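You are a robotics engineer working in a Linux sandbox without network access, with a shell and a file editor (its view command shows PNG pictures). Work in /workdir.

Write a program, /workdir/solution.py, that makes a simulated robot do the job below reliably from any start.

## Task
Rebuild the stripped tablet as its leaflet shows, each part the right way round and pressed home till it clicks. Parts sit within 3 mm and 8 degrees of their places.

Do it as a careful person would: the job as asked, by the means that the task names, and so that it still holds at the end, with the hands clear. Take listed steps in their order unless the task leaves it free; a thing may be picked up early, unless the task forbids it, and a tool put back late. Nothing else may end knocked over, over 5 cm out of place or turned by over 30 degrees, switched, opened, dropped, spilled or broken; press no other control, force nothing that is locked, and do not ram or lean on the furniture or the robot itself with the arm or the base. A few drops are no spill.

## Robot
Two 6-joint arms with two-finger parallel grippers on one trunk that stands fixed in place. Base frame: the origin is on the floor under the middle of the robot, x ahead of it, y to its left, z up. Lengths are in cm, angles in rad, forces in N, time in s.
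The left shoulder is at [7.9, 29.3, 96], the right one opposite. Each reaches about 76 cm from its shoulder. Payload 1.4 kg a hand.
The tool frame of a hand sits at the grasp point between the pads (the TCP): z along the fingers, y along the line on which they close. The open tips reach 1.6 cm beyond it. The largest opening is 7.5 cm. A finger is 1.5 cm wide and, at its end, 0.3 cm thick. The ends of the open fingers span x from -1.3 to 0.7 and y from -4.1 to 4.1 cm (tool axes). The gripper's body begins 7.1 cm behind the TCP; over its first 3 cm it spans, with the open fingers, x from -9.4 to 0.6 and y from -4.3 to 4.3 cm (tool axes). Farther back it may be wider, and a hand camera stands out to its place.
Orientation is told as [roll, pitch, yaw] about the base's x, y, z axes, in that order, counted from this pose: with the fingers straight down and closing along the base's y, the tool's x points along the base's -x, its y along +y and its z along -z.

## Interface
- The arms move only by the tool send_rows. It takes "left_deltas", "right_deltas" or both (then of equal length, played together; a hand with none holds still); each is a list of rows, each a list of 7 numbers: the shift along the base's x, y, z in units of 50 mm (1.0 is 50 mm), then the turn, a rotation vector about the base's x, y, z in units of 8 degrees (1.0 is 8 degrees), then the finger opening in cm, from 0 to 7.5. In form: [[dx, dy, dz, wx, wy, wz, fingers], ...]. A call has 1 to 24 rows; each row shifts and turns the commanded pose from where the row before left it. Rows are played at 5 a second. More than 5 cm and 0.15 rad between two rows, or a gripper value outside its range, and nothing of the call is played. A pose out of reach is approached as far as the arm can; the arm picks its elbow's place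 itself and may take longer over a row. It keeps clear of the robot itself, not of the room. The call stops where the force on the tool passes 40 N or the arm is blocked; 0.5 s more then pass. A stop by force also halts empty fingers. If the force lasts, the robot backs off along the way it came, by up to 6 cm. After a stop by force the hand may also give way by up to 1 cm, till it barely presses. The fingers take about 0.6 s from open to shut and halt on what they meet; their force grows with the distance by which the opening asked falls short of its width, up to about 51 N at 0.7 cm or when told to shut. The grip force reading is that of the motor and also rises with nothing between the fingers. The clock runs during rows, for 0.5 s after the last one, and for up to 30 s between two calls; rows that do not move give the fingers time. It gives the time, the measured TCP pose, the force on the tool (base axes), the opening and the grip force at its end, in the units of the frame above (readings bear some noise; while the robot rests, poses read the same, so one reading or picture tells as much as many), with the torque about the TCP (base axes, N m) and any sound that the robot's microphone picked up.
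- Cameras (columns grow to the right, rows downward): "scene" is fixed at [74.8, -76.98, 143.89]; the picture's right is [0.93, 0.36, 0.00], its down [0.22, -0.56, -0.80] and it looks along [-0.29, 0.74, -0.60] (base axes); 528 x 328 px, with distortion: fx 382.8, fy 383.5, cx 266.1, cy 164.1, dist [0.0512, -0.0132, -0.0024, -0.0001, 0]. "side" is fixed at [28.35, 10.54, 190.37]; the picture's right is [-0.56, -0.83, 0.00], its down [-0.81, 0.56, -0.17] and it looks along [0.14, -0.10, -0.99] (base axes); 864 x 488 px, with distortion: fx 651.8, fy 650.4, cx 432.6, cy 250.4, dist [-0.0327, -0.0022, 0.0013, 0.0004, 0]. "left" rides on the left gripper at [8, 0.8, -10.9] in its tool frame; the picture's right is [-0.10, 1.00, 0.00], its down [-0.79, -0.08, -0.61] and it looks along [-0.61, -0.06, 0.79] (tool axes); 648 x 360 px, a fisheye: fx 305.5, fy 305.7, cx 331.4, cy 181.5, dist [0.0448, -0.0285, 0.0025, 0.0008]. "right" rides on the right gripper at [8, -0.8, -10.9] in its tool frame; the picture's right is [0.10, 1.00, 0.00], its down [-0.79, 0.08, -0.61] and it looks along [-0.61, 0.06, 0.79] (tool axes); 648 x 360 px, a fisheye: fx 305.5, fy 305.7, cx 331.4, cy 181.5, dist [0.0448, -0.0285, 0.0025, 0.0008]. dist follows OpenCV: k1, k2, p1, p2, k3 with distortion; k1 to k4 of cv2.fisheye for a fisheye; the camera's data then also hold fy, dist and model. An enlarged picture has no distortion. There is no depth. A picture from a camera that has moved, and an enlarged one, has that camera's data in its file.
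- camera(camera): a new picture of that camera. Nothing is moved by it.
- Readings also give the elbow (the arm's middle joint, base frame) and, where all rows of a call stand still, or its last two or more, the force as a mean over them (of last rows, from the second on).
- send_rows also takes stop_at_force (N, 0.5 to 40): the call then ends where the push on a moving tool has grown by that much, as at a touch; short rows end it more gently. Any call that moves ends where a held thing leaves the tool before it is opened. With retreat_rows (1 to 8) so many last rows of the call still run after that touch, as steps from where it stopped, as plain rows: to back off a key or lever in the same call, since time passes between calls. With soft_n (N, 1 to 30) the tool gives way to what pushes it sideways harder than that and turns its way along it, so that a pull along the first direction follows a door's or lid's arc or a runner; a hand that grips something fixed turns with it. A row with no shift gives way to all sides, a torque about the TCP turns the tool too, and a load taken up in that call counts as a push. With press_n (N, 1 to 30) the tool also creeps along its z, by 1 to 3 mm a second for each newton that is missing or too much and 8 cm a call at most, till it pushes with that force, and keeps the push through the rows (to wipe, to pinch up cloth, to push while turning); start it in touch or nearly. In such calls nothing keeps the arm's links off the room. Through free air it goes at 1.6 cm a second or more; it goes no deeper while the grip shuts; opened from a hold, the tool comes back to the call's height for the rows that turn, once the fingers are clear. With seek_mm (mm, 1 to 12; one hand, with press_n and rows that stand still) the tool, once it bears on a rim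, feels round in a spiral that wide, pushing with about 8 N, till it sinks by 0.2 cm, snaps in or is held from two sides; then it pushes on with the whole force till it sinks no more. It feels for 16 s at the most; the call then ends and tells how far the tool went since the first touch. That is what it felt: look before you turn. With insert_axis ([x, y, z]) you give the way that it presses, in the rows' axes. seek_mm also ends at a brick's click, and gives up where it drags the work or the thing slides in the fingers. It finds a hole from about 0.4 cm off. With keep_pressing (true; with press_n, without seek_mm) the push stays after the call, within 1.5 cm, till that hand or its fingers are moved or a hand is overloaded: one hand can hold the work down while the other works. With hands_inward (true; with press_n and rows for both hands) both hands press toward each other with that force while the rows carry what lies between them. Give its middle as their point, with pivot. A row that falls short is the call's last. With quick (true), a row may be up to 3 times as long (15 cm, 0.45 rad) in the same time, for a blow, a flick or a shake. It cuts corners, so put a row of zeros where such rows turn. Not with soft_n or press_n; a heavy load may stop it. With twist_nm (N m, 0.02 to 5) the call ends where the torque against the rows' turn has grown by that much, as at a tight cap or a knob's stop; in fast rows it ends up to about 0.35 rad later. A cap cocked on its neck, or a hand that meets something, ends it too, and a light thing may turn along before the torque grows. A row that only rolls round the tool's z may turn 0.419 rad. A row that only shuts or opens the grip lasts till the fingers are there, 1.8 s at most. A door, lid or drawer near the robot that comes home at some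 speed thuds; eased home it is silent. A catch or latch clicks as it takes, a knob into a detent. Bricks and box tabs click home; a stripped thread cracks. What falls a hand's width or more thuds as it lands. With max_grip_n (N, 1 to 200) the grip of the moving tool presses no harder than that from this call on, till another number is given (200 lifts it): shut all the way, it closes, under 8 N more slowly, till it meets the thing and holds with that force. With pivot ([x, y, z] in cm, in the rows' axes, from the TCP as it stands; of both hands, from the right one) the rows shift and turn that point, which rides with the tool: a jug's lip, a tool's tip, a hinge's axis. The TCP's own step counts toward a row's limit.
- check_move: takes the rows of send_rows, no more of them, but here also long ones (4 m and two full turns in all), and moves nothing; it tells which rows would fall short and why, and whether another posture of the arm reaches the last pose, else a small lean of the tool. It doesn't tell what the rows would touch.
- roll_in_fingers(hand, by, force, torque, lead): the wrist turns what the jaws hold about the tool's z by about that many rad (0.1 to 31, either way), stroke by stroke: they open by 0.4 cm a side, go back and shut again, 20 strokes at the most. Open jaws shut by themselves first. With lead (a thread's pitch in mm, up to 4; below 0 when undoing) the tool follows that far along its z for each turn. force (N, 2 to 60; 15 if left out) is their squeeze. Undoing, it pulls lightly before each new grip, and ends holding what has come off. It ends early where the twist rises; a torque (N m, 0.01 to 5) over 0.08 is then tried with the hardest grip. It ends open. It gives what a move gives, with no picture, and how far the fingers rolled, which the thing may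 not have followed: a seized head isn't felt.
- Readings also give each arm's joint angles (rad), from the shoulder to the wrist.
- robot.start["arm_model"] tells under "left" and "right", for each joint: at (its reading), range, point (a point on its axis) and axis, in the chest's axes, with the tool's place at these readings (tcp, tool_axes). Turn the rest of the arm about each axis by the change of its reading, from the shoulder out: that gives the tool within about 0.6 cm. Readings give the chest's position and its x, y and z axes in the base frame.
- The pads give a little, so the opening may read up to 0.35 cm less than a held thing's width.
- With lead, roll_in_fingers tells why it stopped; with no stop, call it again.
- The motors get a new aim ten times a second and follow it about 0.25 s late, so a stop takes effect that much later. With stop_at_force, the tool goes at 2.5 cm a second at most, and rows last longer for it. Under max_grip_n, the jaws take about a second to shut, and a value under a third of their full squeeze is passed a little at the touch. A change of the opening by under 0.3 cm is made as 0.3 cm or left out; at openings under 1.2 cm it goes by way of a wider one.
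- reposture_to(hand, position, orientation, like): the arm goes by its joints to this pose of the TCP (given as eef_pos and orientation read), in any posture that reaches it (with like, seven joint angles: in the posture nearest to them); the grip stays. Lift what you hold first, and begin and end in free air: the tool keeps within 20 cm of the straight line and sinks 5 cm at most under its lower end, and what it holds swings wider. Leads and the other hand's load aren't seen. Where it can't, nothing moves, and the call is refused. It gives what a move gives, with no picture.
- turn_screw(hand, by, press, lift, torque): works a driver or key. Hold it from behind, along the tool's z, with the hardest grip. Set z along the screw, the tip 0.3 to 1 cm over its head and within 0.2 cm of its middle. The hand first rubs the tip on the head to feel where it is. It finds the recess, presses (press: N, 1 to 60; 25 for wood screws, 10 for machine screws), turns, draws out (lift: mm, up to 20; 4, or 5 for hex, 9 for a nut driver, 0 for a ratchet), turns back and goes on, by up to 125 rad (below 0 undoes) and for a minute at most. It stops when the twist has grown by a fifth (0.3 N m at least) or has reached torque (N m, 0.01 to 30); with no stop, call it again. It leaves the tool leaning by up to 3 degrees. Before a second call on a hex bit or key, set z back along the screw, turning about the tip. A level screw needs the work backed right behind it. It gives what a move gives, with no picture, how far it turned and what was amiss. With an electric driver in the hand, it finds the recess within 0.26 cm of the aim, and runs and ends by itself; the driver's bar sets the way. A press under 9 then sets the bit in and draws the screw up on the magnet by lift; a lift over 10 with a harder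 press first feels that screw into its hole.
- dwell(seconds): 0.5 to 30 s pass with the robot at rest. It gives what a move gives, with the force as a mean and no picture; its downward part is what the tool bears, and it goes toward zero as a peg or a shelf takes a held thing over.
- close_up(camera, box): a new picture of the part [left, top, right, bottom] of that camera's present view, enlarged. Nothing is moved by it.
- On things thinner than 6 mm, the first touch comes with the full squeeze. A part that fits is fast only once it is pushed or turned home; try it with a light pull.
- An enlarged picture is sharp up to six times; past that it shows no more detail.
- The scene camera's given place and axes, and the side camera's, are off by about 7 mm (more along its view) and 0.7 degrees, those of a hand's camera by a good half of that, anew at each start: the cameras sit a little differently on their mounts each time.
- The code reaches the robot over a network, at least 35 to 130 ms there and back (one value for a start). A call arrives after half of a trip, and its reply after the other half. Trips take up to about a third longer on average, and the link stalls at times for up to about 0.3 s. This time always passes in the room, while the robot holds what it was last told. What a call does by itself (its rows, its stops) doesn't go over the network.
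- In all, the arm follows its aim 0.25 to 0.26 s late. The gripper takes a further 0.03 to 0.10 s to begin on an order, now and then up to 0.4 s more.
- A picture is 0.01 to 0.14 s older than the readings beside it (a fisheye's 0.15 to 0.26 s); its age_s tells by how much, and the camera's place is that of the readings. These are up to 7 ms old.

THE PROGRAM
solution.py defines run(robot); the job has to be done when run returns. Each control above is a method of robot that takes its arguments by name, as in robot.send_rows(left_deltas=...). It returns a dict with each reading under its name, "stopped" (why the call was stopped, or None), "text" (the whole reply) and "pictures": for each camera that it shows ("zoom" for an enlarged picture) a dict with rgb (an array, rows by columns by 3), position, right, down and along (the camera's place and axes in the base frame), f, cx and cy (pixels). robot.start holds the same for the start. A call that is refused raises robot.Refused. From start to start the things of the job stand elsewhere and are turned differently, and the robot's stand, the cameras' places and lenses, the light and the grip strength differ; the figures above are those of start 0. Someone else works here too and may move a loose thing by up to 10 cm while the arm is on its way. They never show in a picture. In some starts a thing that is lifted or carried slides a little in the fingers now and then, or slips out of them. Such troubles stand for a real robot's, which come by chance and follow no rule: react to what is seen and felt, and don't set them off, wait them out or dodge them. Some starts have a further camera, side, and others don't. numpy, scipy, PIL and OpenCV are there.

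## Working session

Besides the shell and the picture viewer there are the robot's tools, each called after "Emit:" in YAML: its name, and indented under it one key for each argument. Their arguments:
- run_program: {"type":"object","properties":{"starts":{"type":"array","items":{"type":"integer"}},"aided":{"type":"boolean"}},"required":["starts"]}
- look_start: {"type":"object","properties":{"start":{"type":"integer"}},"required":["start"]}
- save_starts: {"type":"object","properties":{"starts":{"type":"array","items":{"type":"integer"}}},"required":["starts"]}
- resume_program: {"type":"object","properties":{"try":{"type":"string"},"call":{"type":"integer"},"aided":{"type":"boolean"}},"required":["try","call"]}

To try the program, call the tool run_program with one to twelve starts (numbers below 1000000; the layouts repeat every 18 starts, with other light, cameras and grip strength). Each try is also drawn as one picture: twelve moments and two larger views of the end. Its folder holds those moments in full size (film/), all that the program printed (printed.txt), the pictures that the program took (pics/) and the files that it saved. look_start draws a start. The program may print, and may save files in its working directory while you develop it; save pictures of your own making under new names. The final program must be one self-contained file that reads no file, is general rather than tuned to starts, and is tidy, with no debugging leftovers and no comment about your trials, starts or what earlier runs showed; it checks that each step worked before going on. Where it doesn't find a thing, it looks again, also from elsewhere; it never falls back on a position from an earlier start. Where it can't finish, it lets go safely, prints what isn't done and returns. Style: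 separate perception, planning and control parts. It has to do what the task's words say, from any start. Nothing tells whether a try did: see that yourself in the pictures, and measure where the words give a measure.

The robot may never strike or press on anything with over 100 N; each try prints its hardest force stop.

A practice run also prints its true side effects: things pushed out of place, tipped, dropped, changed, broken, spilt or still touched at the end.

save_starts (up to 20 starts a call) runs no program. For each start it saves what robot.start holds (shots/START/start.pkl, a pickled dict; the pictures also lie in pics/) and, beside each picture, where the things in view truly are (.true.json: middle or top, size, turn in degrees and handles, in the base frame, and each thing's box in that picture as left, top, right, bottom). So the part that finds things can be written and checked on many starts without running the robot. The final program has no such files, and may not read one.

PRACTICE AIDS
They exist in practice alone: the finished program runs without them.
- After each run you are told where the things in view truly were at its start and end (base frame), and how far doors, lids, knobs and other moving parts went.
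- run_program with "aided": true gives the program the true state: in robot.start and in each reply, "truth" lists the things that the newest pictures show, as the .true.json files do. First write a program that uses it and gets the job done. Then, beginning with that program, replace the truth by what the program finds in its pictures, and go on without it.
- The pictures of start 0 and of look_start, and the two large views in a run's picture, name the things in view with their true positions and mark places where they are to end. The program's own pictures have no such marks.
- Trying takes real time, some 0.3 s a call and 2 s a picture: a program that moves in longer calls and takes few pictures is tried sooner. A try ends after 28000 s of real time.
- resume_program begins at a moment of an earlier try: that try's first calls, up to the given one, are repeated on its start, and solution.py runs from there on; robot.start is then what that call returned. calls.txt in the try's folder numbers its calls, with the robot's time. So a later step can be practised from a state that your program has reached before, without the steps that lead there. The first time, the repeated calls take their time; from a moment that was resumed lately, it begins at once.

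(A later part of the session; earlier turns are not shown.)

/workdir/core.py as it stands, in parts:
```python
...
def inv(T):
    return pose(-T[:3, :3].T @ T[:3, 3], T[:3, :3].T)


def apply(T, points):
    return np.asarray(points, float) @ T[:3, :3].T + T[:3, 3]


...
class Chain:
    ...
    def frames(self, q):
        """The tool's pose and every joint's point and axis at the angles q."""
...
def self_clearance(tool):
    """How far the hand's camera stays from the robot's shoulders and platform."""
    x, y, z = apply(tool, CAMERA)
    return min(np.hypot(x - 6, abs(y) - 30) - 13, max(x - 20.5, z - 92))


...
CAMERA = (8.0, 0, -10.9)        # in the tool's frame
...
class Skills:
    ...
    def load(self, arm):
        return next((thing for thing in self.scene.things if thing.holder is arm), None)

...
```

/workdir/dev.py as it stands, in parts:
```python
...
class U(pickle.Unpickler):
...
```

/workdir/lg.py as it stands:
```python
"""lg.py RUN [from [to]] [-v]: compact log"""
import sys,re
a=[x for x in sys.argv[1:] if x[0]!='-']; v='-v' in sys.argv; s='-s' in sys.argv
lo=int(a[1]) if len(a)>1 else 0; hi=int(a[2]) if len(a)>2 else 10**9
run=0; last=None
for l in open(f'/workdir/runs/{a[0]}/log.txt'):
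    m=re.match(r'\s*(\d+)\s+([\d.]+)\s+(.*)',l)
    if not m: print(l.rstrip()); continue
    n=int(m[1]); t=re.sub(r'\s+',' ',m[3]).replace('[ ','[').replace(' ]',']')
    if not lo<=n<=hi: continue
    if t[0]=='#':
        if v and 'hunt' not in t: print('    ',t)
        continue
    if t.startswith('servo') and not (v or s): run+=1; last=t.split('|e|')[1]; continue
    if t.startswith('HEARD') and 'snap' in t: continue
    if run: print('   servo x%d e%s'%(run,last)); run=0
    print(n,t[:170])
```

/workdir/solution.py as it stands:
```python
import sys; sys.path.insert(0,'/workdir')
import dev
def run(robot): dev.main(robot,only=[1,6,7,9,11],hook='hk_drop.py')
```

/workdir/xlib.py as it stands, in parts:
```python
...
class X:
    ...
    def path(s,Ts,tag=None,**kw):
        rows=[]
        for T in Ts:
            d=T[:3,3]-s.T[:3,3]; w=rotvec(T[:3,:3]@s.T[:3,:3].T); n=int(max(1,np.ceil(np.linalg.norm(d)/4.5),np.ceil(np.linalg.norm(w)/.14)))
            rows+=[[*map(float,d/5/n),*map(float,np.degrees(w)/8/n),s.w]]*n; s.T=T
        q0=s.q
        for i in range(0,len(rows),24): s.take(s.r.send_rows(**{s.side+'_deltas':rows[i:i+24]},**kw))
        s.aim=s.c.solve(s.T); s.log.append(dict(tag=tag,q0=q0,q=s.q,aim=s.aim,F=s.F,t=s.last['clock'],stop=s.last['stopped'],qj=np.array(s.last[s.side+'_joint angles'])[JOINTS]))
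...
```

```bash
cd /workdir && python lg.py 027_start61 56 | grep -v "servo x\|pushed\|CHECKPOINT.*lost" | cut -c1-200 | head -120
```

```text
58 mount right [-0.24 -0.313 0.1]
61 found battery 0.85 [39.948 -29.654 73.844] yaw 101 tilt 1
66 found battery 0.95 [61.113 11.329 74.128] yaw 148 tilt 1
66 CHECKPOINT 66 surveyed pics 42 real 96s cpu 30s
66 == clear battery [39.948 -29.654 73.844]
66 == clear battery [61.113 11.329 74.128]
66 shell at [0. 0. 0. 0. 0. 0.]
66 CHECKPOINT 66 == fit socket board pics 42 real 96s cpu 30s
66 route right cost 1.7 + 0.1 pitch 28 at [0.159 -0. -0.12] w 1.6 open 2.1 3.6 final tilt 0.00
91 closed w 1.51 tips at [-0.018 0.001 -0.002]
97 TESTDROP socket board from [43.776 -7.992 80.462] tilt 83
100 SETBACK test drop
100 SETBACK the socket board is not in the fingers
106 found socket board 0.77 [41.881 -4.073 75.372] yaw 51 tilt 4
106 FIND True socket board [41.864 -4.082 75.622] tilt 4 TRUE main board [47.2, -3.1, 75.6] yaw -84.0 tilt 0 | cket board [43.6, -4.2, 75.5] yaw 52.0 tilt 15
106 route left cost 0.3 + 0.2 pitch 10 at [-0.4 0. -0.12] w 1.6 open 2.1 2.9 final tilt 0.00
123 SETBACK the fingers missed the socket board
123 route left cost 0.5 + 0.2 pitch 10 at [-1. 0. -0.12] w 1.6 open 2.1 3.38 final tilt 0.00
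139 SETBACK the fingers missed the socket board
139 route left cost 0.4 + 0.4 pitch 10 at [-0.2 0. -0.12] w 1.6 open 2.1 3.38 final tilt 0.00
143 SETBACK the socket board has moved
143 haul 0.9 against 20.1 [-0.521 2.954 0.]
143 slide socket board right spot [-0.9 -0. 0.21] shift [-0.521 2.954 0.] pitch 28
158 went [-0.958 3.266 -0.199] hand turned [0.004 0.014 0.01] lag [0.016 0.048 -0.006 0.057 0.008 0.007]
162 dragged to [41.614 -0.219 74.65] yaw 79 tilt 0
162 route left cost 1.5 + 0.3 pitch 0 at [-0.7 0. -0.12] w 1.6 open 2.1 2.2 final tilt 0.00
179 closed w 1.51 tips at [-0.66 -0.007 -0.103]
204 landed [0.008 -0.054 -0.014 -0.009 -0.005 0.003] gap -0.03 drop 0.11
208 lies [-0.006 0.003 0. 0. 0. 0.016]
224 DONE socket board [0.006 0.005 0. 0. 0. 0.017] TRUE tablet socket board [37.0, 18.0, 74.8] yaw -89.0 tilt 0 z [74.6, 75.1]
224 CHECKPOINT 224 == fit modem pics 82 real 335s cpu 87s
224 route right cost 0.0 + 0.0 pitch 10 at [-0. -0.4 -0.06] w 2.2 open 2.7 4.2 [4. -12.5 -0.35 0. 0. 0.785] tilt 0.00
239 closed w 2.12 tips at [0.008 -0.513 -0.029]
243 TESTDROP modem from [36.763 4.077 81.38] tilt 52
247 SETBACK test drop
247 SETBACK the modem is not in the fingers
257 found modem 0.98 [39.846 11.134 74.987] yaw -31 tilt 175
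257 FIND True modem [39.841 11.117 74.783] tilt 175 TRUE modem [41.6, 11.3, 74.8] yaw 2.0 tilt 175
257 righting right cost 0.9 tilt 175 -> 89 hand tilt 38 -> 48 w 2.2 at [29.337 5.772 76.936]
271 closed w 2.12 tips at [0.063 0.039 0.374]
278 SETBACK right hand out of reach, approached as far as the arm can: row 19 (row 19: the arm would meet the robot's body; short by 0.5 cm and 0.087 rad)
281 SETBACK right hand out of reach, approached as far as the arm can: row 3 (row 3: the arm would meet the robot's body; short by 0.7 cm and 0.0 rad)
284 SETBACK right hand out of reach, approached as far as the arm can: row 3 (row 3: the arm would meet the robot's body; short by 0.6 cm and 0.0 rad)
287 SETBACK right hand out of reach, approached as far as the arm can: row 4 (row 4: the arm would meet the robot's body; short by 0.9 cm and 0.0 rad)
290 SETBACK right hand out of reach, approached as far as the arm can: row 4 (row 4: the arm would meet the robot's body; short by 1.1 cm and 0.0 rad)
293 SETBACK right hand out of reach, approached as far as the arm can: row 3 (row 3: the arm would meet the robot's body; short by 0.4 cm and 0.0 rad)
296 SETBACK right hand out of reach, approached as far as the arm can: row 3 (row 3: the arm would meet the robot's body; short by 0.5 cm and 0.0 rad)
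299 SETBACK right hand out of reach, approached as far as the arm can: row 3 (row 3: the arm would meet the robot's body; short by 0.5 cm and 0.0 rad)
302 SETBACK right hand out of reach, approached as far as the arm can: row 3 (row 3: the arm would meet the robot's body; short by 0.8 cm and 0.0 rad)
305 SETBACK right hand out of reach, approached as far as the arm can: row 4 (row 4: the arm would meet the robot's body; short by 1.1 cm and 0.0 rad)
312 SETBACK right hand out of reach, approached as far as the arm can: row 4 (row 4: the arm would meet the robot's body; short by 1.0 cm and 0.0 rad)
315 SETBACK right hand out of reach, approached as far as the arm can: row 1 (row 1: the arm would meet the robot's body; short by 1.4 cm and 0.017 rad)
315 FAILED modem right hand out of reach, approached as far as the arm can: row 1 (row 1: the arm would meet the robot's body; short by 1.4 cm and 0.017 rad)
315 CHECKPOINT 315 == fit selfie camera pics 93 real 446s cpu 108s
315 route left cost 0.0 + 0.0 pitch 10 at [-0. -0.4 0.14] w 1.1 open 1.6 3.1 final tilt 0.00
330 closed w 1.01 tips at [-0. -0.536 0.101]
336 TESTDROP selfie camera from [40.457 38.024 79.87] tilt 64
339 SETBACK test drop
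339 SETBACK the selfie camera is not in the fingers
348 found selfie camera 0.99 [46.205 32.508 74.82] yaw -158 tilt 141
348 FIND True selfie camera [46.045 32.449 74.61] tilt 141 TRUE fie camera [47.9, 32.6, 74.5] yaw -162.0 tilt 180
348 righting left cost 0.4 tilt 141 -> 104 hand tilt 25 -> 12 w 1.6 at [45.701 34.849 74.537]
359 closed w 1.51 tips at [0.106 -0.024 0.759]
377 found selfie camera 0.99 [45.635 34.887 74.84] yaw -179 tilt 144
377 FIND True selfie camera [45.474 34.887 74.622] tilt 144 TRUE fie camera [43.8, 35.7, 74.8] yaw -179.0 tilt 143
377 righting left cost 0.3 tilt 144 -> 107 hand tilt 25 -> 12 w 1.6 at [45.701 34.849 74.541]
391 closed w 1.51 tips at [0.255 -0.025 0.809]
408 found selfie camera 0.99 [46.014 34.879 74.83] yaw -179 tilt 144
408 FIND True selfie camera [45.854 34.877 74.613] tilt 144 TRUE fie camera [44.2, 35.8, 74.5] yaw -180.0 tilt 180
408 righting left cost 0.3 tilt 144 -> 107 hand tilt 25 -> 12 w 1.6 at [45.701 34.849 74.541]
419 closed w 1.51 tips at [0.102 -0.007 0.621]
436 found selfie camera 0.99 [45.466 34.686 74.615] yaw 78 tilt 179
436 FIND True selfie camera [45.463 34.683 74.345] tilt 179 TRUE fie camera [43.8, 35.6, 74.5] yaw 180.0 tilt 180
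436 righting left cost 0.8 tilt 179 -> 105 hand tilt 38 -> 36 w 1.6 at [45.701 34.849 74.858]
453 closed w 1.51 tips at [0.023 0.025 0.596]
469 found selfie camera 0.97 [45.727 35.328 74.831] yaw 89 tilt 91
469 FIND True selfie camera [45.729 35.598 74.826] tilt 91 TRUE fie camera [44.2, 36.5, 74.7] yaw 90.0 tilt 90
469 righting left cost 0.3 tilt 91 -> 41 hand tilt 14 -> 36 w 1.6 at [45.701 34.849 74.3]
484 closed w 1.51 tips at [0.316 -0.127 -0.517]
500 found selfie camera 0.99 [44.982 34.71 74.631] yaw 110 tilt 179
500 FIND True selfie camera [44.979 34.706 74.361] tilt 179 TRUE fie camera [43.3, 35.6, 74.5] yaw -175.0 tilt 180
500 righting left cost 0.8 tilt 179 -> 105 hand tilt 38 -> 36 w 1.6 at [45.701 34.849 74.858]
511 closed w 1.51 tips at [0.068 0.043 0.571]
527 found selfie camera 0.83 [45.469 35.075 74.787] yaw 89 tilt 91
527 FIND True selfie camera [45.472 35.345 74.784] tilt 91 TRUE fie camera [43.9, 36.2, 74.7] yaw 89.0 tilt 90
527 righting left cost 0.3 tilt 91 -> 41 hand tilt 14 -> 36 w 1.6 at [45.701 34.849 74.3]
542 closed w 1.51 tips at [0.348 -0.134 -0.464]
558 found selfie camera 0.99 [45.062 34.594 74.823] yaw 170 tilt 144
558 FIND True selfie camera [44.903 34.616 74.606] tilt 144 TRUE fie camera [43.6, 35.5, 74.9] yaw -180.0 tilt 138
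558 righting left cost 0.4 tilt 144 -> 107 hand tilt 25 -> 12 w 1.6 at [45.701 34.849 74.541]
574 closed w 1.51 tips at [0.728 -0.034 0.505]
590 found selfie camera 1.00 [45.025 34.541 74.831] yaw 176 tilt 144
590 FIND True selfie camera [44.865 34.549 74.614] tilt 144 TRUE fie camera [43.5, 35.6, 74.9] yaw -179.0 tilt 142
590 righting left cost 0.4 tilt 144 -> 107 hand tilt 25 -> 12 w 1.6 at [45.701 34.849 74.541]
605 closed w 1.51 tips at [0.259 -0.019 0.829]
622 found selfie camera 1.00 [45.904 34.62 74.837] yaw -178 tilt 143
622 FIND True selfie camera [45.743 34.617 74.62] tilt 143 TRUE fie camera [44.1, 35.5, 74.5] yaw -180.0 tilt 180
622 righting left cost 0.4 tilt 143 -> 106 hand tilt 25 -> 12 w 1.6 at [45.701 34.849 74.541]
636 closed w 1.51 tips at [0.121 -0.015 0.598]
653 found selfie camera 0.99 [45.294 35.062 74.832] yaw 158 tilt 143
653 FIND True selfie camera [45.138 35.108 74.616] tilt 143 TRUE fie camera [43.5, 36.0, 74.5] yaw 167.0 tilt 180
653 righting left cost 0.3 tilt 143 -> 108 hand tilt 4 -> 36 w 1.6 at [45.701 34.849 74.858]
666 closed w 1.51 tips at [0.198 -0.005 0.747]
682 found selfie camera 0.99 [45.654 34.545 74.653] yaw -18 tilt 179
682 FIND True selfie camera [45.648 34.541 74.383] tilt 179 TRUE fie camera [44.0, 35.4, 74.5] yaw -93.0 tilt 180
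682 righting left cost 1.3 tilt 179 -> 109 hand tilt 40 -> 30 w 1.6 at [45.701 34.849 74.3]
695 SETBACK the fingers missed the selfie camera
695 FAILED selfie camera the fingers missed the selfie camera
695 CHECKPOINT 695 == fit motor pics 183 real 1371s cpu 422s
695 route right cost 0.4 + 0.1 pitch 20 at [-0. -0.25 0.] w 1.3 open 1.8 3.2752608480661682 final tilt 0.00
700 HEARD heard: thud
703 SETBACK the motor is not where it was
703 route right cost 0.4 + 0.1 pitch 20 at [-0. -0.25 0.] w 1.3 open 1.8 3.2752608480661682 final tilt 0.00
713 SETBACK the motor is not where it was
713 route right cost 0.4 + 0.1 pitch 20 at [-0. -0.25 0.] w 1.3 open 1.8 3.2752608480661682 final tilt 0.00
723 SETBACK the motor is not where it was
723 route right cost 0.4 + 0.1 pitch 20 at [-0. -0.25 0.] w 1.3 open 1.8 3.2752608480661682 final tilt 0.00
736 SETBACK the motor is not where it was
736 route right cost 0.4 + 0.1 pitch 20 at [-0. -0.25 0.] w 1.3 open 1.8 3.2752608480661682 final tilt 0.00
746 SETBACK the motor is not where it was
```

```bash
cd /workdir && python lg.py 027_start61 339 500 -v | grep -v "servo\|CHECKP" | cut -c1-120 | grep -v "sight" | head -80; grep "hunt" runs/027_start61/log.txt | awk '$1==348||$1==377||$1==408||$1==469' | cut -c14-80
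```

```text
339 SETBACK test drop
339 SETBACK the selfie camera is not in the fingers
348 found selfie camera 0.99 [46.205 32.508 74.82] yaw -158 tilt 141
348 FIND True selfie camera [46.045 32.449 74.61] tilt 141 TRUE fie camera [47.9, 32.6, 74.5] yaw -162.0 tilt 180
348 righting left cost 0.4 tilt 141 -> 104 hand tilt 25 -> 12 w 1.6 at [45.701 34.849 74.537]
     #80 measure selfie camera 0.97 77
     #80 measure selfie camera 0.94 74
     #81 measure selfie camera 0.81 75
     #81 measure selfie camera 0.76 71
     #82 measure selfie camera 0.81 76
     #82 measure selfie camera 0.76 71
     #83 measure selfie camera 0.67 24
     #83 measure selfie camera 0.67 24
     #83 measure selfie camera 0.67 24
359 closed w 1.51 tips at [0.106 -0.024 0.759]
377 found selfie camera 0.99 [45.635 34.887 74.84] yaw -179 tilt 144
377 FIND True selfie camera [45.474 34.887 74.622] tilt 144 TRUE fie camera [43.8, 35.7, 74.8] yaw -179.0 tilt 143
377 righting left cost 0.3 tilt 144 -> 107 hand tilt 25 -> 12 w 1.6 at [45.701 34.849 74.541]
     #86 measure selfie camera 1.00 79
     #86 measure selfie camera 0.96 75
     #87 measure selfie camera 0.77 72
     #87 measure selfie camera 0.69 64
     #88 measure selfie camera 0.81 76
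     #88 measure selfie camera 0.77 58
     #89 measure selfie camera 0.77 72
     #89 measure selfie camera 0.81 61
     #90 measure selfie camera 0.67 24
     #90 measure selfie camera 0.67 24
     #90 measure selfie camera 0.67 24
391 closed w 1.51 tips at [0.255 -0.025 0.809]
408 found selfie camera 0.99 [46.014 34.879 74.83] yaw -179 tilt 144
408 FIND True selfie camera [45.854 34.877 74.613] tilt 144 TRUE fie camera [44.2, 35.8, 74.5] yaw -180.0 tilt 180
408 righting left cost 0.3 tilt 144 -> 107 hand tilt 25 -> 12 w 1.6 at [45.701 34.849 74.541]
     #93 measure selfie camera 1.00 80
     #93 measure selfie camera 0.90 71
     #94 measure selfie camera 0.76 71
     #94 measure selfie camera 0.65 60
     #95 measure selfie camera 0.78 73
     #96 measure selfie camera 0.70 26
419 closed w 1.51 tips at [0.102 -0.007 0.621]
436 found selfie camera 0.99 [45.466 34.686 74.615] yaw 78 tilt 179
436 FIND True selfie camera [45.463 34.683 74.345] tilt 179 TRUE fie camera [43.8, 35.6, 74.5] yaw 180.0 tilt 180
436 righting left cost 0.8 tilt 179 -> 105 hand tilt 38 -> 36 w 1.6 at [45.701 34.849 74.858]
     #99 measure selfie camera 1.00 92
     #99 measure selfie camera 1.00 90
     #100 measure selfie camera 0.99 109
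     #100 measure selfie camera 0.99 110
     #101 measure selfie camera 1.00 112
     #101 measure selfie camera 1.00 110
     #102 measure selfie camera 0.99 95
     #102 measure selfie camera 1.00 94
     #103 measure selfie camera 1.00 111
     #103 measure selfie camera 1.00 111
     #104 measure selfie camera 0.84 32
     #104 measure selfie camera 0.87 33
453 closed w 1.51 tips at [0.023 0.025 0.596]
469 found selfie camera 0.97 [45.727 35.328 74.831] yaw 89 tilt 91
469 FIND True selfie camera [45.729 35.598 74.826] tilt 91 TRUE fie camera [44.2, 36.5, 74.7] yaw 90.0 tilt 90
469 righting left cost 0.3 tilt 91 -> 41 hand tilt 14 -> 36 w 1.6 at [45.701 34.849 74.3]
     #107 measure selfie camera 0.97 94
     #108 measure selfie camera 0.93 89
     #109 measure selfie camera 0.97 92
     #109 measure selfie camera 0.96 89
     #110 measure selfie camera 0.96 91
     #111 measure selfie camera 0.95 90
     #112 measure selfie camera 1.00 37
     #112 measure selfie camera 1.00 37
484 closed w 1.51 tips at [0.316 -0.127 -0.517]
500 found selfie camera 0.99 [44.982 34.71 74.631] yaw 110 tilt 179
500 FIND True selfie camera [44.979 34.706 74.361] tilt 179 TRUE fie camera [43.3, 35.6, 74.5] yaw -175.0 tilt 180
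500 righting left cost 0.8 tilt 179 -> 105 hand tilt 38 -> 36 w 1.6 at [45.701 34.849 74.858]
       #79 hunt selfie camera q=0.31 0.68 77
       #79 hunt selfie camera q=0.31 0.68 77
       #79 hunt selfie camera q=0.52 0.80 52
       #79 hunt selfie camera q=0.52 0.80 52
       #79 hunt selfie camera q=0.99 1.00 79
       #79 hunt selfie camera q=0.99 1.00 79
       #79 hunt selfie camera q=0.99 1.00 54
       #79 hunt selfie camera q=0.99 1.00 54
       #79 hunt selfie camera q=0.67 0.67 47
       #79 hunt selfie camera q=0.67 0.67 47
       #79 hunt selfie camera q=0.76 0.76 52
       #79 hunt selfie camera q=0.76 0.76 52
       #79 hunt selfie camera q=0.40 0.67 68
       #79 hunt selfie camera q=0.80 0.83 77
       #79 hunt selfie camera q=0.80 0.83 77
       #79 hunt selfie camera q=0.40 0.67 68
       #79 hunt selfie camera q=0.44 0.49 36
       #79 hunt selfie camera q=0.44 0.49 36
       #85 hunt selfie camera q=0.31 0.70 77
       #85 hunt selfie camera q=0.31 0.70 77
       #85 hunt selfie camera q=1.00 1.00 57
       #85 hunt selfie camera q=1.00 1.00 57
       #85 hunt selfie camera q=0.99 1.00 80
       #85 hunt selfie camera q=0.99 1.00 80
       #85 hunt selfie camera q=0.99 1.00 82
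       #85 hunt selfie camera q=0.99 1.00 82
       #85 hunt selfie camera q=0.92 0.92 57
       #85 hunt selfie camera q=0.92 0.92 57
       #85 hunt selfie camera q=0.93 0.93 57
       #85 hunt selfie camera q=0.93 0.93 57
       #85 hunt selfie camera q=0.42 0.71 77
       #85 hunt selfie camera q=0.42 0.71 77
       #85 hunt selfie camera q=0.79 0.83 80
       #85 hunt selfie camera q=0.79 0.83 80
       #85 hunt selfie camera q=0.39 0.64 77
       #85 hunt selfie camera q=0.39 0.64 77
       #92 hunt selfie camera q=0.31 0.68 76
       #92 hunt selfie camera q=0.31 0.68 76
       #92 hunt selfie camera q=0.99 1.00 80
       #92 hunt selfie camera q=0.99 1.00 80
       #92 hunt selfie camera q=1.00 1.00 56
       #92 hunt selfie camera q=1.00 1.00 56
       #92 hunt selfie camera q=0.99 1.00 81
       #92 hunt selfie camera q=0.99 1.00 81
       #92 hunt selfie camera q=0.92 0.92 59
       #92 hunt selfie camera q=0.92 0.92 59
       #92 hunt selfie camera q=0.90 0.91 58
       #92 hunt selfie camera q=0.90 0.91 58
       #92 hunt selfie camera q=0.43 0.73 77
       #92 hunt selfie camera q=0.43 0.73 77
       #92 hunt selfie camera q=0.79 0.83 80
       #92 hunt selfie camera q=0.79 0.83 80
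       #92 hunt selfie camera q=0.38 0.63 77
       #92 hunt selfie camera q=0.38 0.63 77
       #106 hunt selfie camera q=0.71 1.00 65
       #106 hunt selfie camera q=0.71 1.00 65
       #106 hunt selfie camera q=0.95 1.00 68
       #106 hunt selfie camera q=0.97 1.00 78
       #106 hunt selfie camera q=0.95 1.00 68
       #106 hunt selfie camera q=0.97 1.00 78
       #106 hunt selfie camera q=0.71 1.00 74
       #106 hunt selfie camera q=0.71 1.00 74
```

```bash
cd /workdir && python show.py 027_start61 cp 79 80 81 85 99 101 106 107 109 111 112 114
```

```text
(no output)
```

View /workdir/v/a.png

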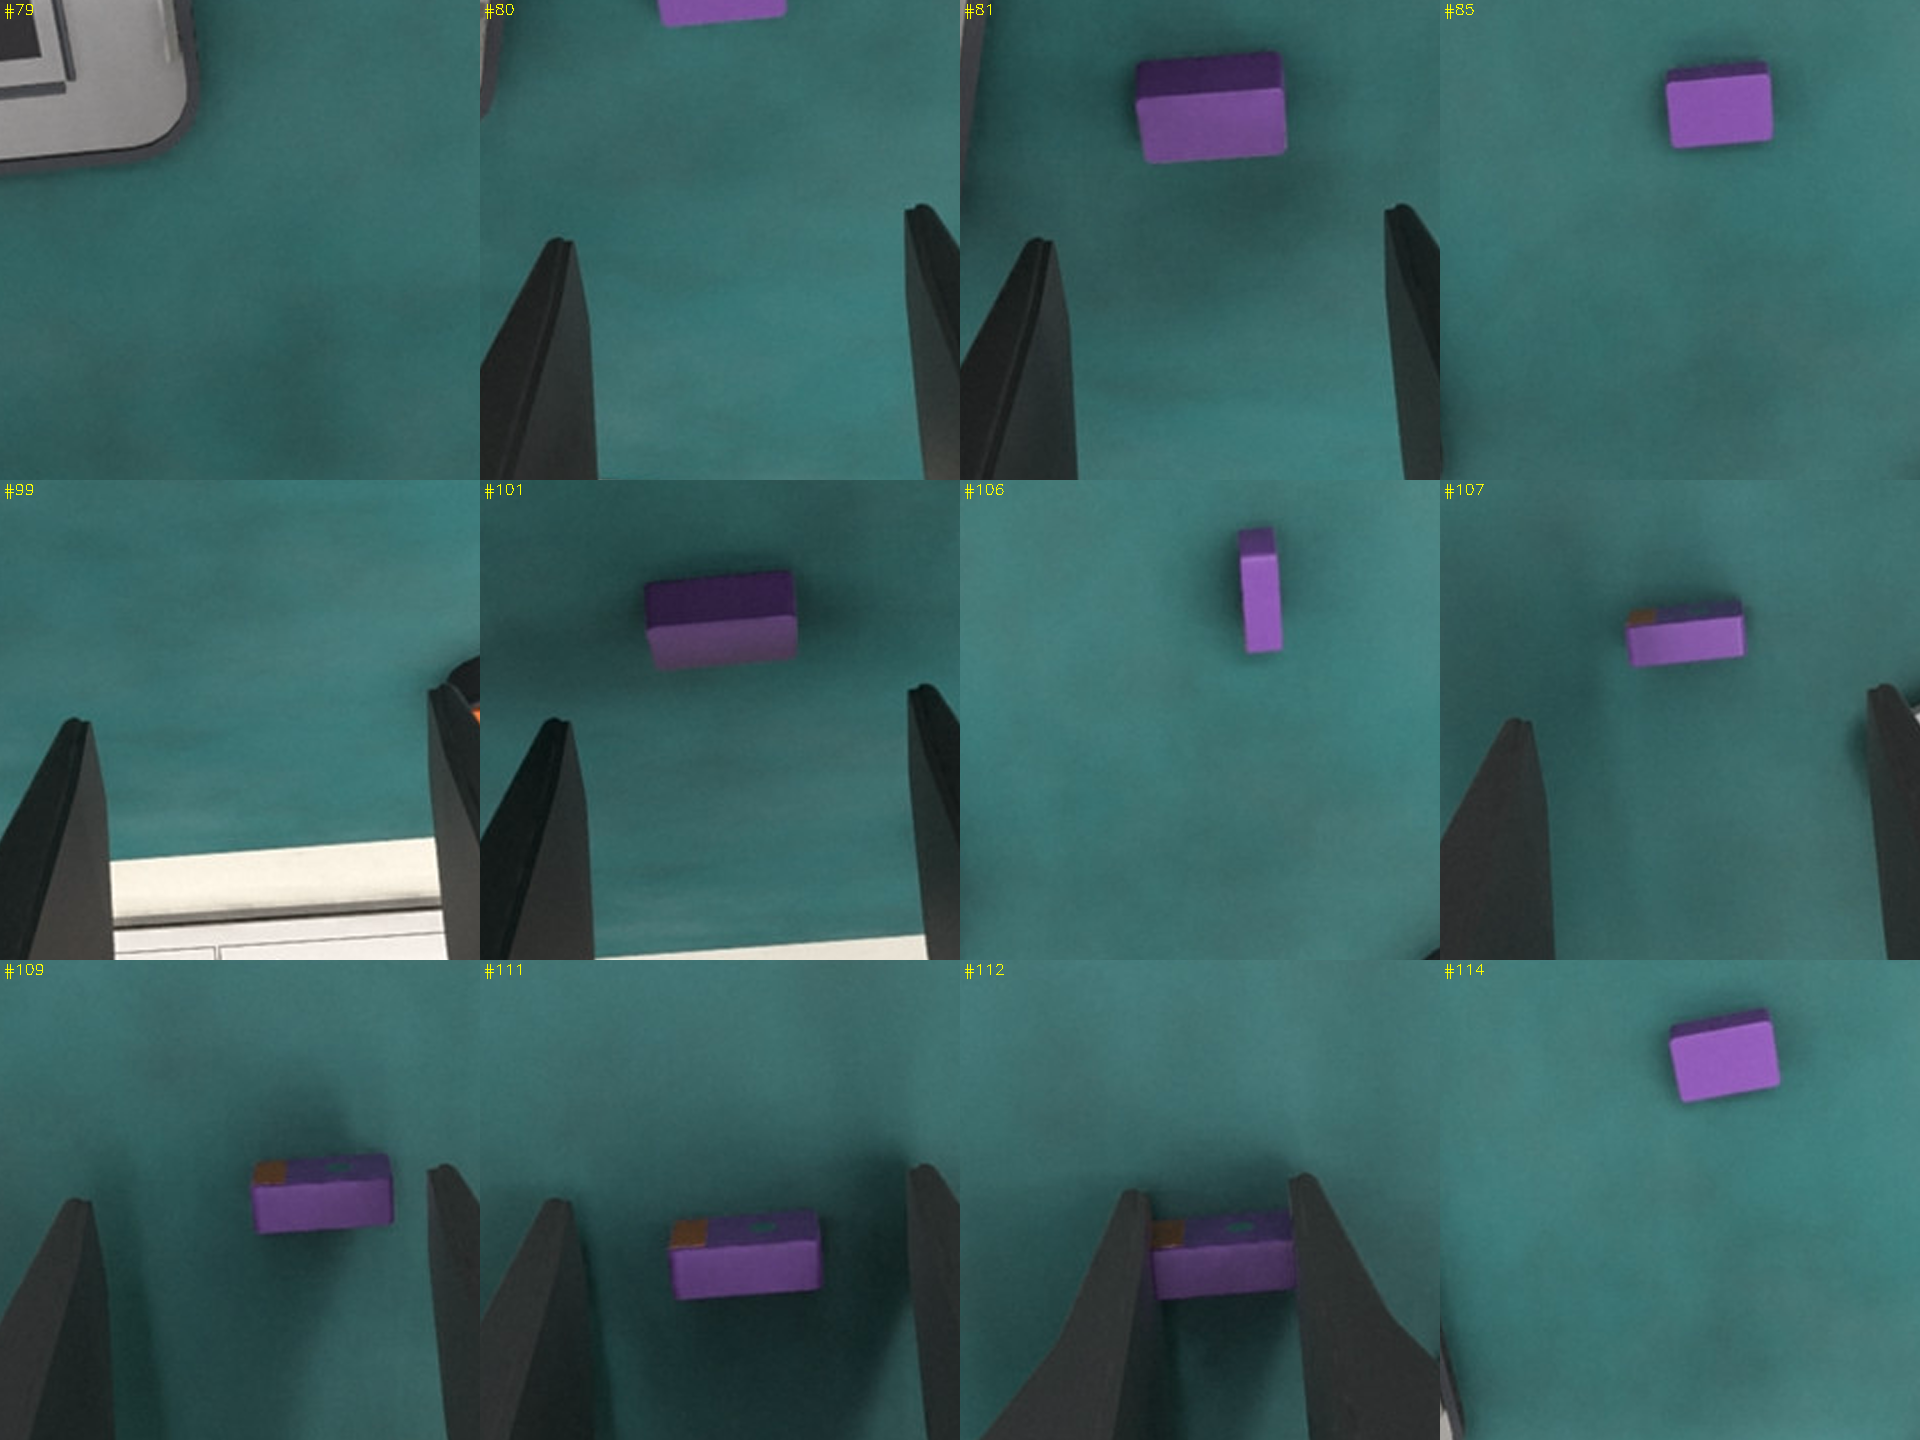

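```bash
cd /workdir && python lg.py 027_start61 100 145 -v | grep -v "CHECKP" | cut -c1-100 | grep -v "sight" | head -50; python - <<'E'
import pickle,sys
sys.path.insert(0,'/workdir')
from dev import *
class S: pass
SPY[0]=S()
J,n,_=U(open('runs/027_start61/ck/315.pkl','rb')).load()
a=J.arms[1]; T,p,ax=a.chain.frames(a.q); print(a.q,'\ntool',T[:3,3],'z',T[:3,2],'cam',apply(T,CAMERA),'\n',p, self_clearance(T)); print(a.chain.limits, apply(inv(a.chain.tool),a.chain.wrist))
E
grep -h "meet the robot" runs/0*/log.txt | grep -v "^ *[23].. " | cut -c1-170 | head; grep -c "meet the robot" runs/02*/log.txt | grep -v ":0"
```

```text
100 SETBACK test drop
100 SETBACK the socket board is not in the fingers
106 found socket board 0.77 [41.881 -4.073 75.372] yaw 51 tilt 4
106 FIND True socket board [41.864 -4.082 75.622] tilt 4 TRUE main board [47.2, -3.1, 75.6] yaw -84.
106 route left cost 0.3 + 0.2 pitch 10 at [-0.4 0. -0.12] w 1.6 open 2.1 2.9 final tilt 0.00
     #31 measure socket board 0.88 133
     #31 measure socket board 0.60 120
     #32 measure socket board 0.82 125
     #32 measure socket board 0.48 100
113 servo [0.138 -0.613 -0.011 -0.017 -0.007] z 0.09 |e| 3.2
     #33 measure socket board 0.72 114
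     #33 measure socket board 0.50 104
115 servo [-0.004 -0.227 -0.008 0.002 -0.007] z 0.20 |e| 1.2
123 SETBACK the fingers missed the socket board
123 route left cost 0.5 + 0.2 pitch 10 at [-1. 0. -0.12] w 1.6 open 2.1 3.38 final tilt 0.00
     #34 measure socket board 0.86 144
     #34 measure socket board 0.56 114
     #35 measure socket board 0.83 139
     #35 measure socket board 0.44 89
128 servo [-0.249 -0.673 -0.03 -0.023 0.001] z -0.07 |e| 3.6
     #36 measure socket board 0.77 106
     #36 measure socket board 0.43 74
130 servo [-0.135 0.259 -0.003 0. 0.005] z -0.00 |e| 1.5
     #37 measure socket board 0.83 140
     #37 measure socket board 0.49 93
132 servo [0.092 0.1 0.002 -0.011 -0.004] z -0.03 |e| 0.7
139 SETBACK the fingers missed the socket board
139 route left cost 0.4 + 0.4 pitch 10 at [-0.2 0. -0.12] w 1.6 open 2.1 3.38 final tilt 0.00
     #38 measure socket board 0.06 9
     #38 measure socket board 0.09 11
     #38 measure socket board 1.00 77
143 SETBACK the socket board has moved
143 haul 0.9 against 20.1 [-0.521 2.954 0.]
143 slide socket board right spot [-0.9 -0. 0.21] shift [-0.521 2.954 0.] pitch 28
[ 1.297  0.85   1.383  1.362  2.221 -1.176] 
tool [28.354  0.458 87.51 ] z [ 0.489 -0.499 -0.715] cam [ 28.462   3.534 100.675] 
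 [[  5.984 -30.001  91.92 ]
 [  6.523 -28.072  96.01 ]
 [ 11.879  -8.979 113.431]
 [ 18.104  13.178 103.096]
 [ 18.184  13.483  94.722]
 [ 18.954   8.302  93.929]] 8.675485695667362
[[-2.583  3.019]
 [-1.536  2.059]
 [ 0.035  3.054]
 [-1.536  1.536]
 [ 0.035  3.107]
 [-2.059  2.059]] [ -4.401  -0.001 -16.632]
runs/027_start61/log.txt:13
```

```bash
cd /workdir && ls && wc -l src/* && cat build.py && cat ed.py
```

```text
__pycache__
a.out
alltrue.txt
am.py
an1.py
an10.py
an11.py
an2.py
an3.py
an4.py
an5.py
an6.py
an7.py
an8.py
an9.py
b.out
ba.py
build.py
cal1.py
cal2.py
common.py
core.py
dev.py
devlib.py
e1.py
e10.py
e11.py
e12.py
e13.py
e14.py
e15.py
e16.py
e17.py
e2.py
e3.py
e4.py
e5.py
e6.py
e7.py
e8.py
e9.py
ed.py
exp_pick1.py
geo.py
hb.out
hb.pkl
hb.py
hb2.py
hb3.py
hb4.py
hk_drop.py
hk_opts.py
layouts.pkl
lg.py
mont.py
pics
plt.py
runs
shots
show.py
sm.py
solution.py
src
src_020
src_022
src_026
start0
t1.py
t10.py
t11.py
t12.py
t13.py
t14.py
t15.py
t16.py
t17.py
t18.py
t19.py
t2.py
t20.py
t21.py
t22.py
t23.py
t24.py
t25.py
t26.py
t27.py
t28.py
t3.py
t30.py
t4.py
t5.py
t6.py
t7.py
t8.py
t9.py
v
vt.py
xlib.py
   108 src/00_head.py
   284 src/10_catalogue.py
   445 src/20_vision.py
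   276 src/25_scene.py
    82 src/30_kinematics.py
   313 src/35_planner.py
   212 src/40_arm.py
   379 src/50_skills.py
   376 src/60_job.py
  2475 total
"""python build.py            -> core.py (with DEV lines)
python build.py final      -> also solution.py (self-contained)
python build.py dev "k=v"  -> also solution.py stub calling dev.main(robot, k=v)"""
import glob,sys,re
src=''.join(open(f).read() for f in sorted(glob.glob('/workdir/src/*.py')))
open('/workdir/core.py','w').write(src.rstrip()+'\n')
if len(sys.argv)>1 and sys.argv[1]=='final':
    out='\n'.join(l for l in src.split('\n') if not l.endswith('# DEV'))
    out=re.sub(r'\n+(# =====+\n# \w)',r'\n\n\n\1',out).rstrip()+'\n'
    compile(out,'solution.py','exec'); open('/workdir/solution.py','w').write(out); print(len(out.split('\n')),'lines')
if len(sys.argv)>1 and sys.argv[1]=='dev':
    open('/workdir/solution.py','w').write("import sys; sys.path.insert(0,'/workdir')\nimport dev\ndef run(robot): dev.main(robot,%s)\n"%(sys.argv[2] if len(sys.argv)>2 else ''))
def sub(name,old,new,count=1):
    import glob
    p=glob.glob('/workdir/src/%s*.py'%name)[0]; s=open(p).read()
    assert s.count(old)>=1,('MISSING',name,old[:70])
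    assert count!=1 or s.count(old)==1,('AMBIGUOUS',name,old[:70])
    open(p,'w').write(s.replace(old,new))
def between(name,start,end,new):
    import glob
    p=glob.glob('/workdir/src/%s*.py'%name)[0]; s=open(p).read()
    i=s.index(start); j=s.index(end,i+1) if end else len(s)
    open(p,'w').write(s[:i]+new+s[j:])
```

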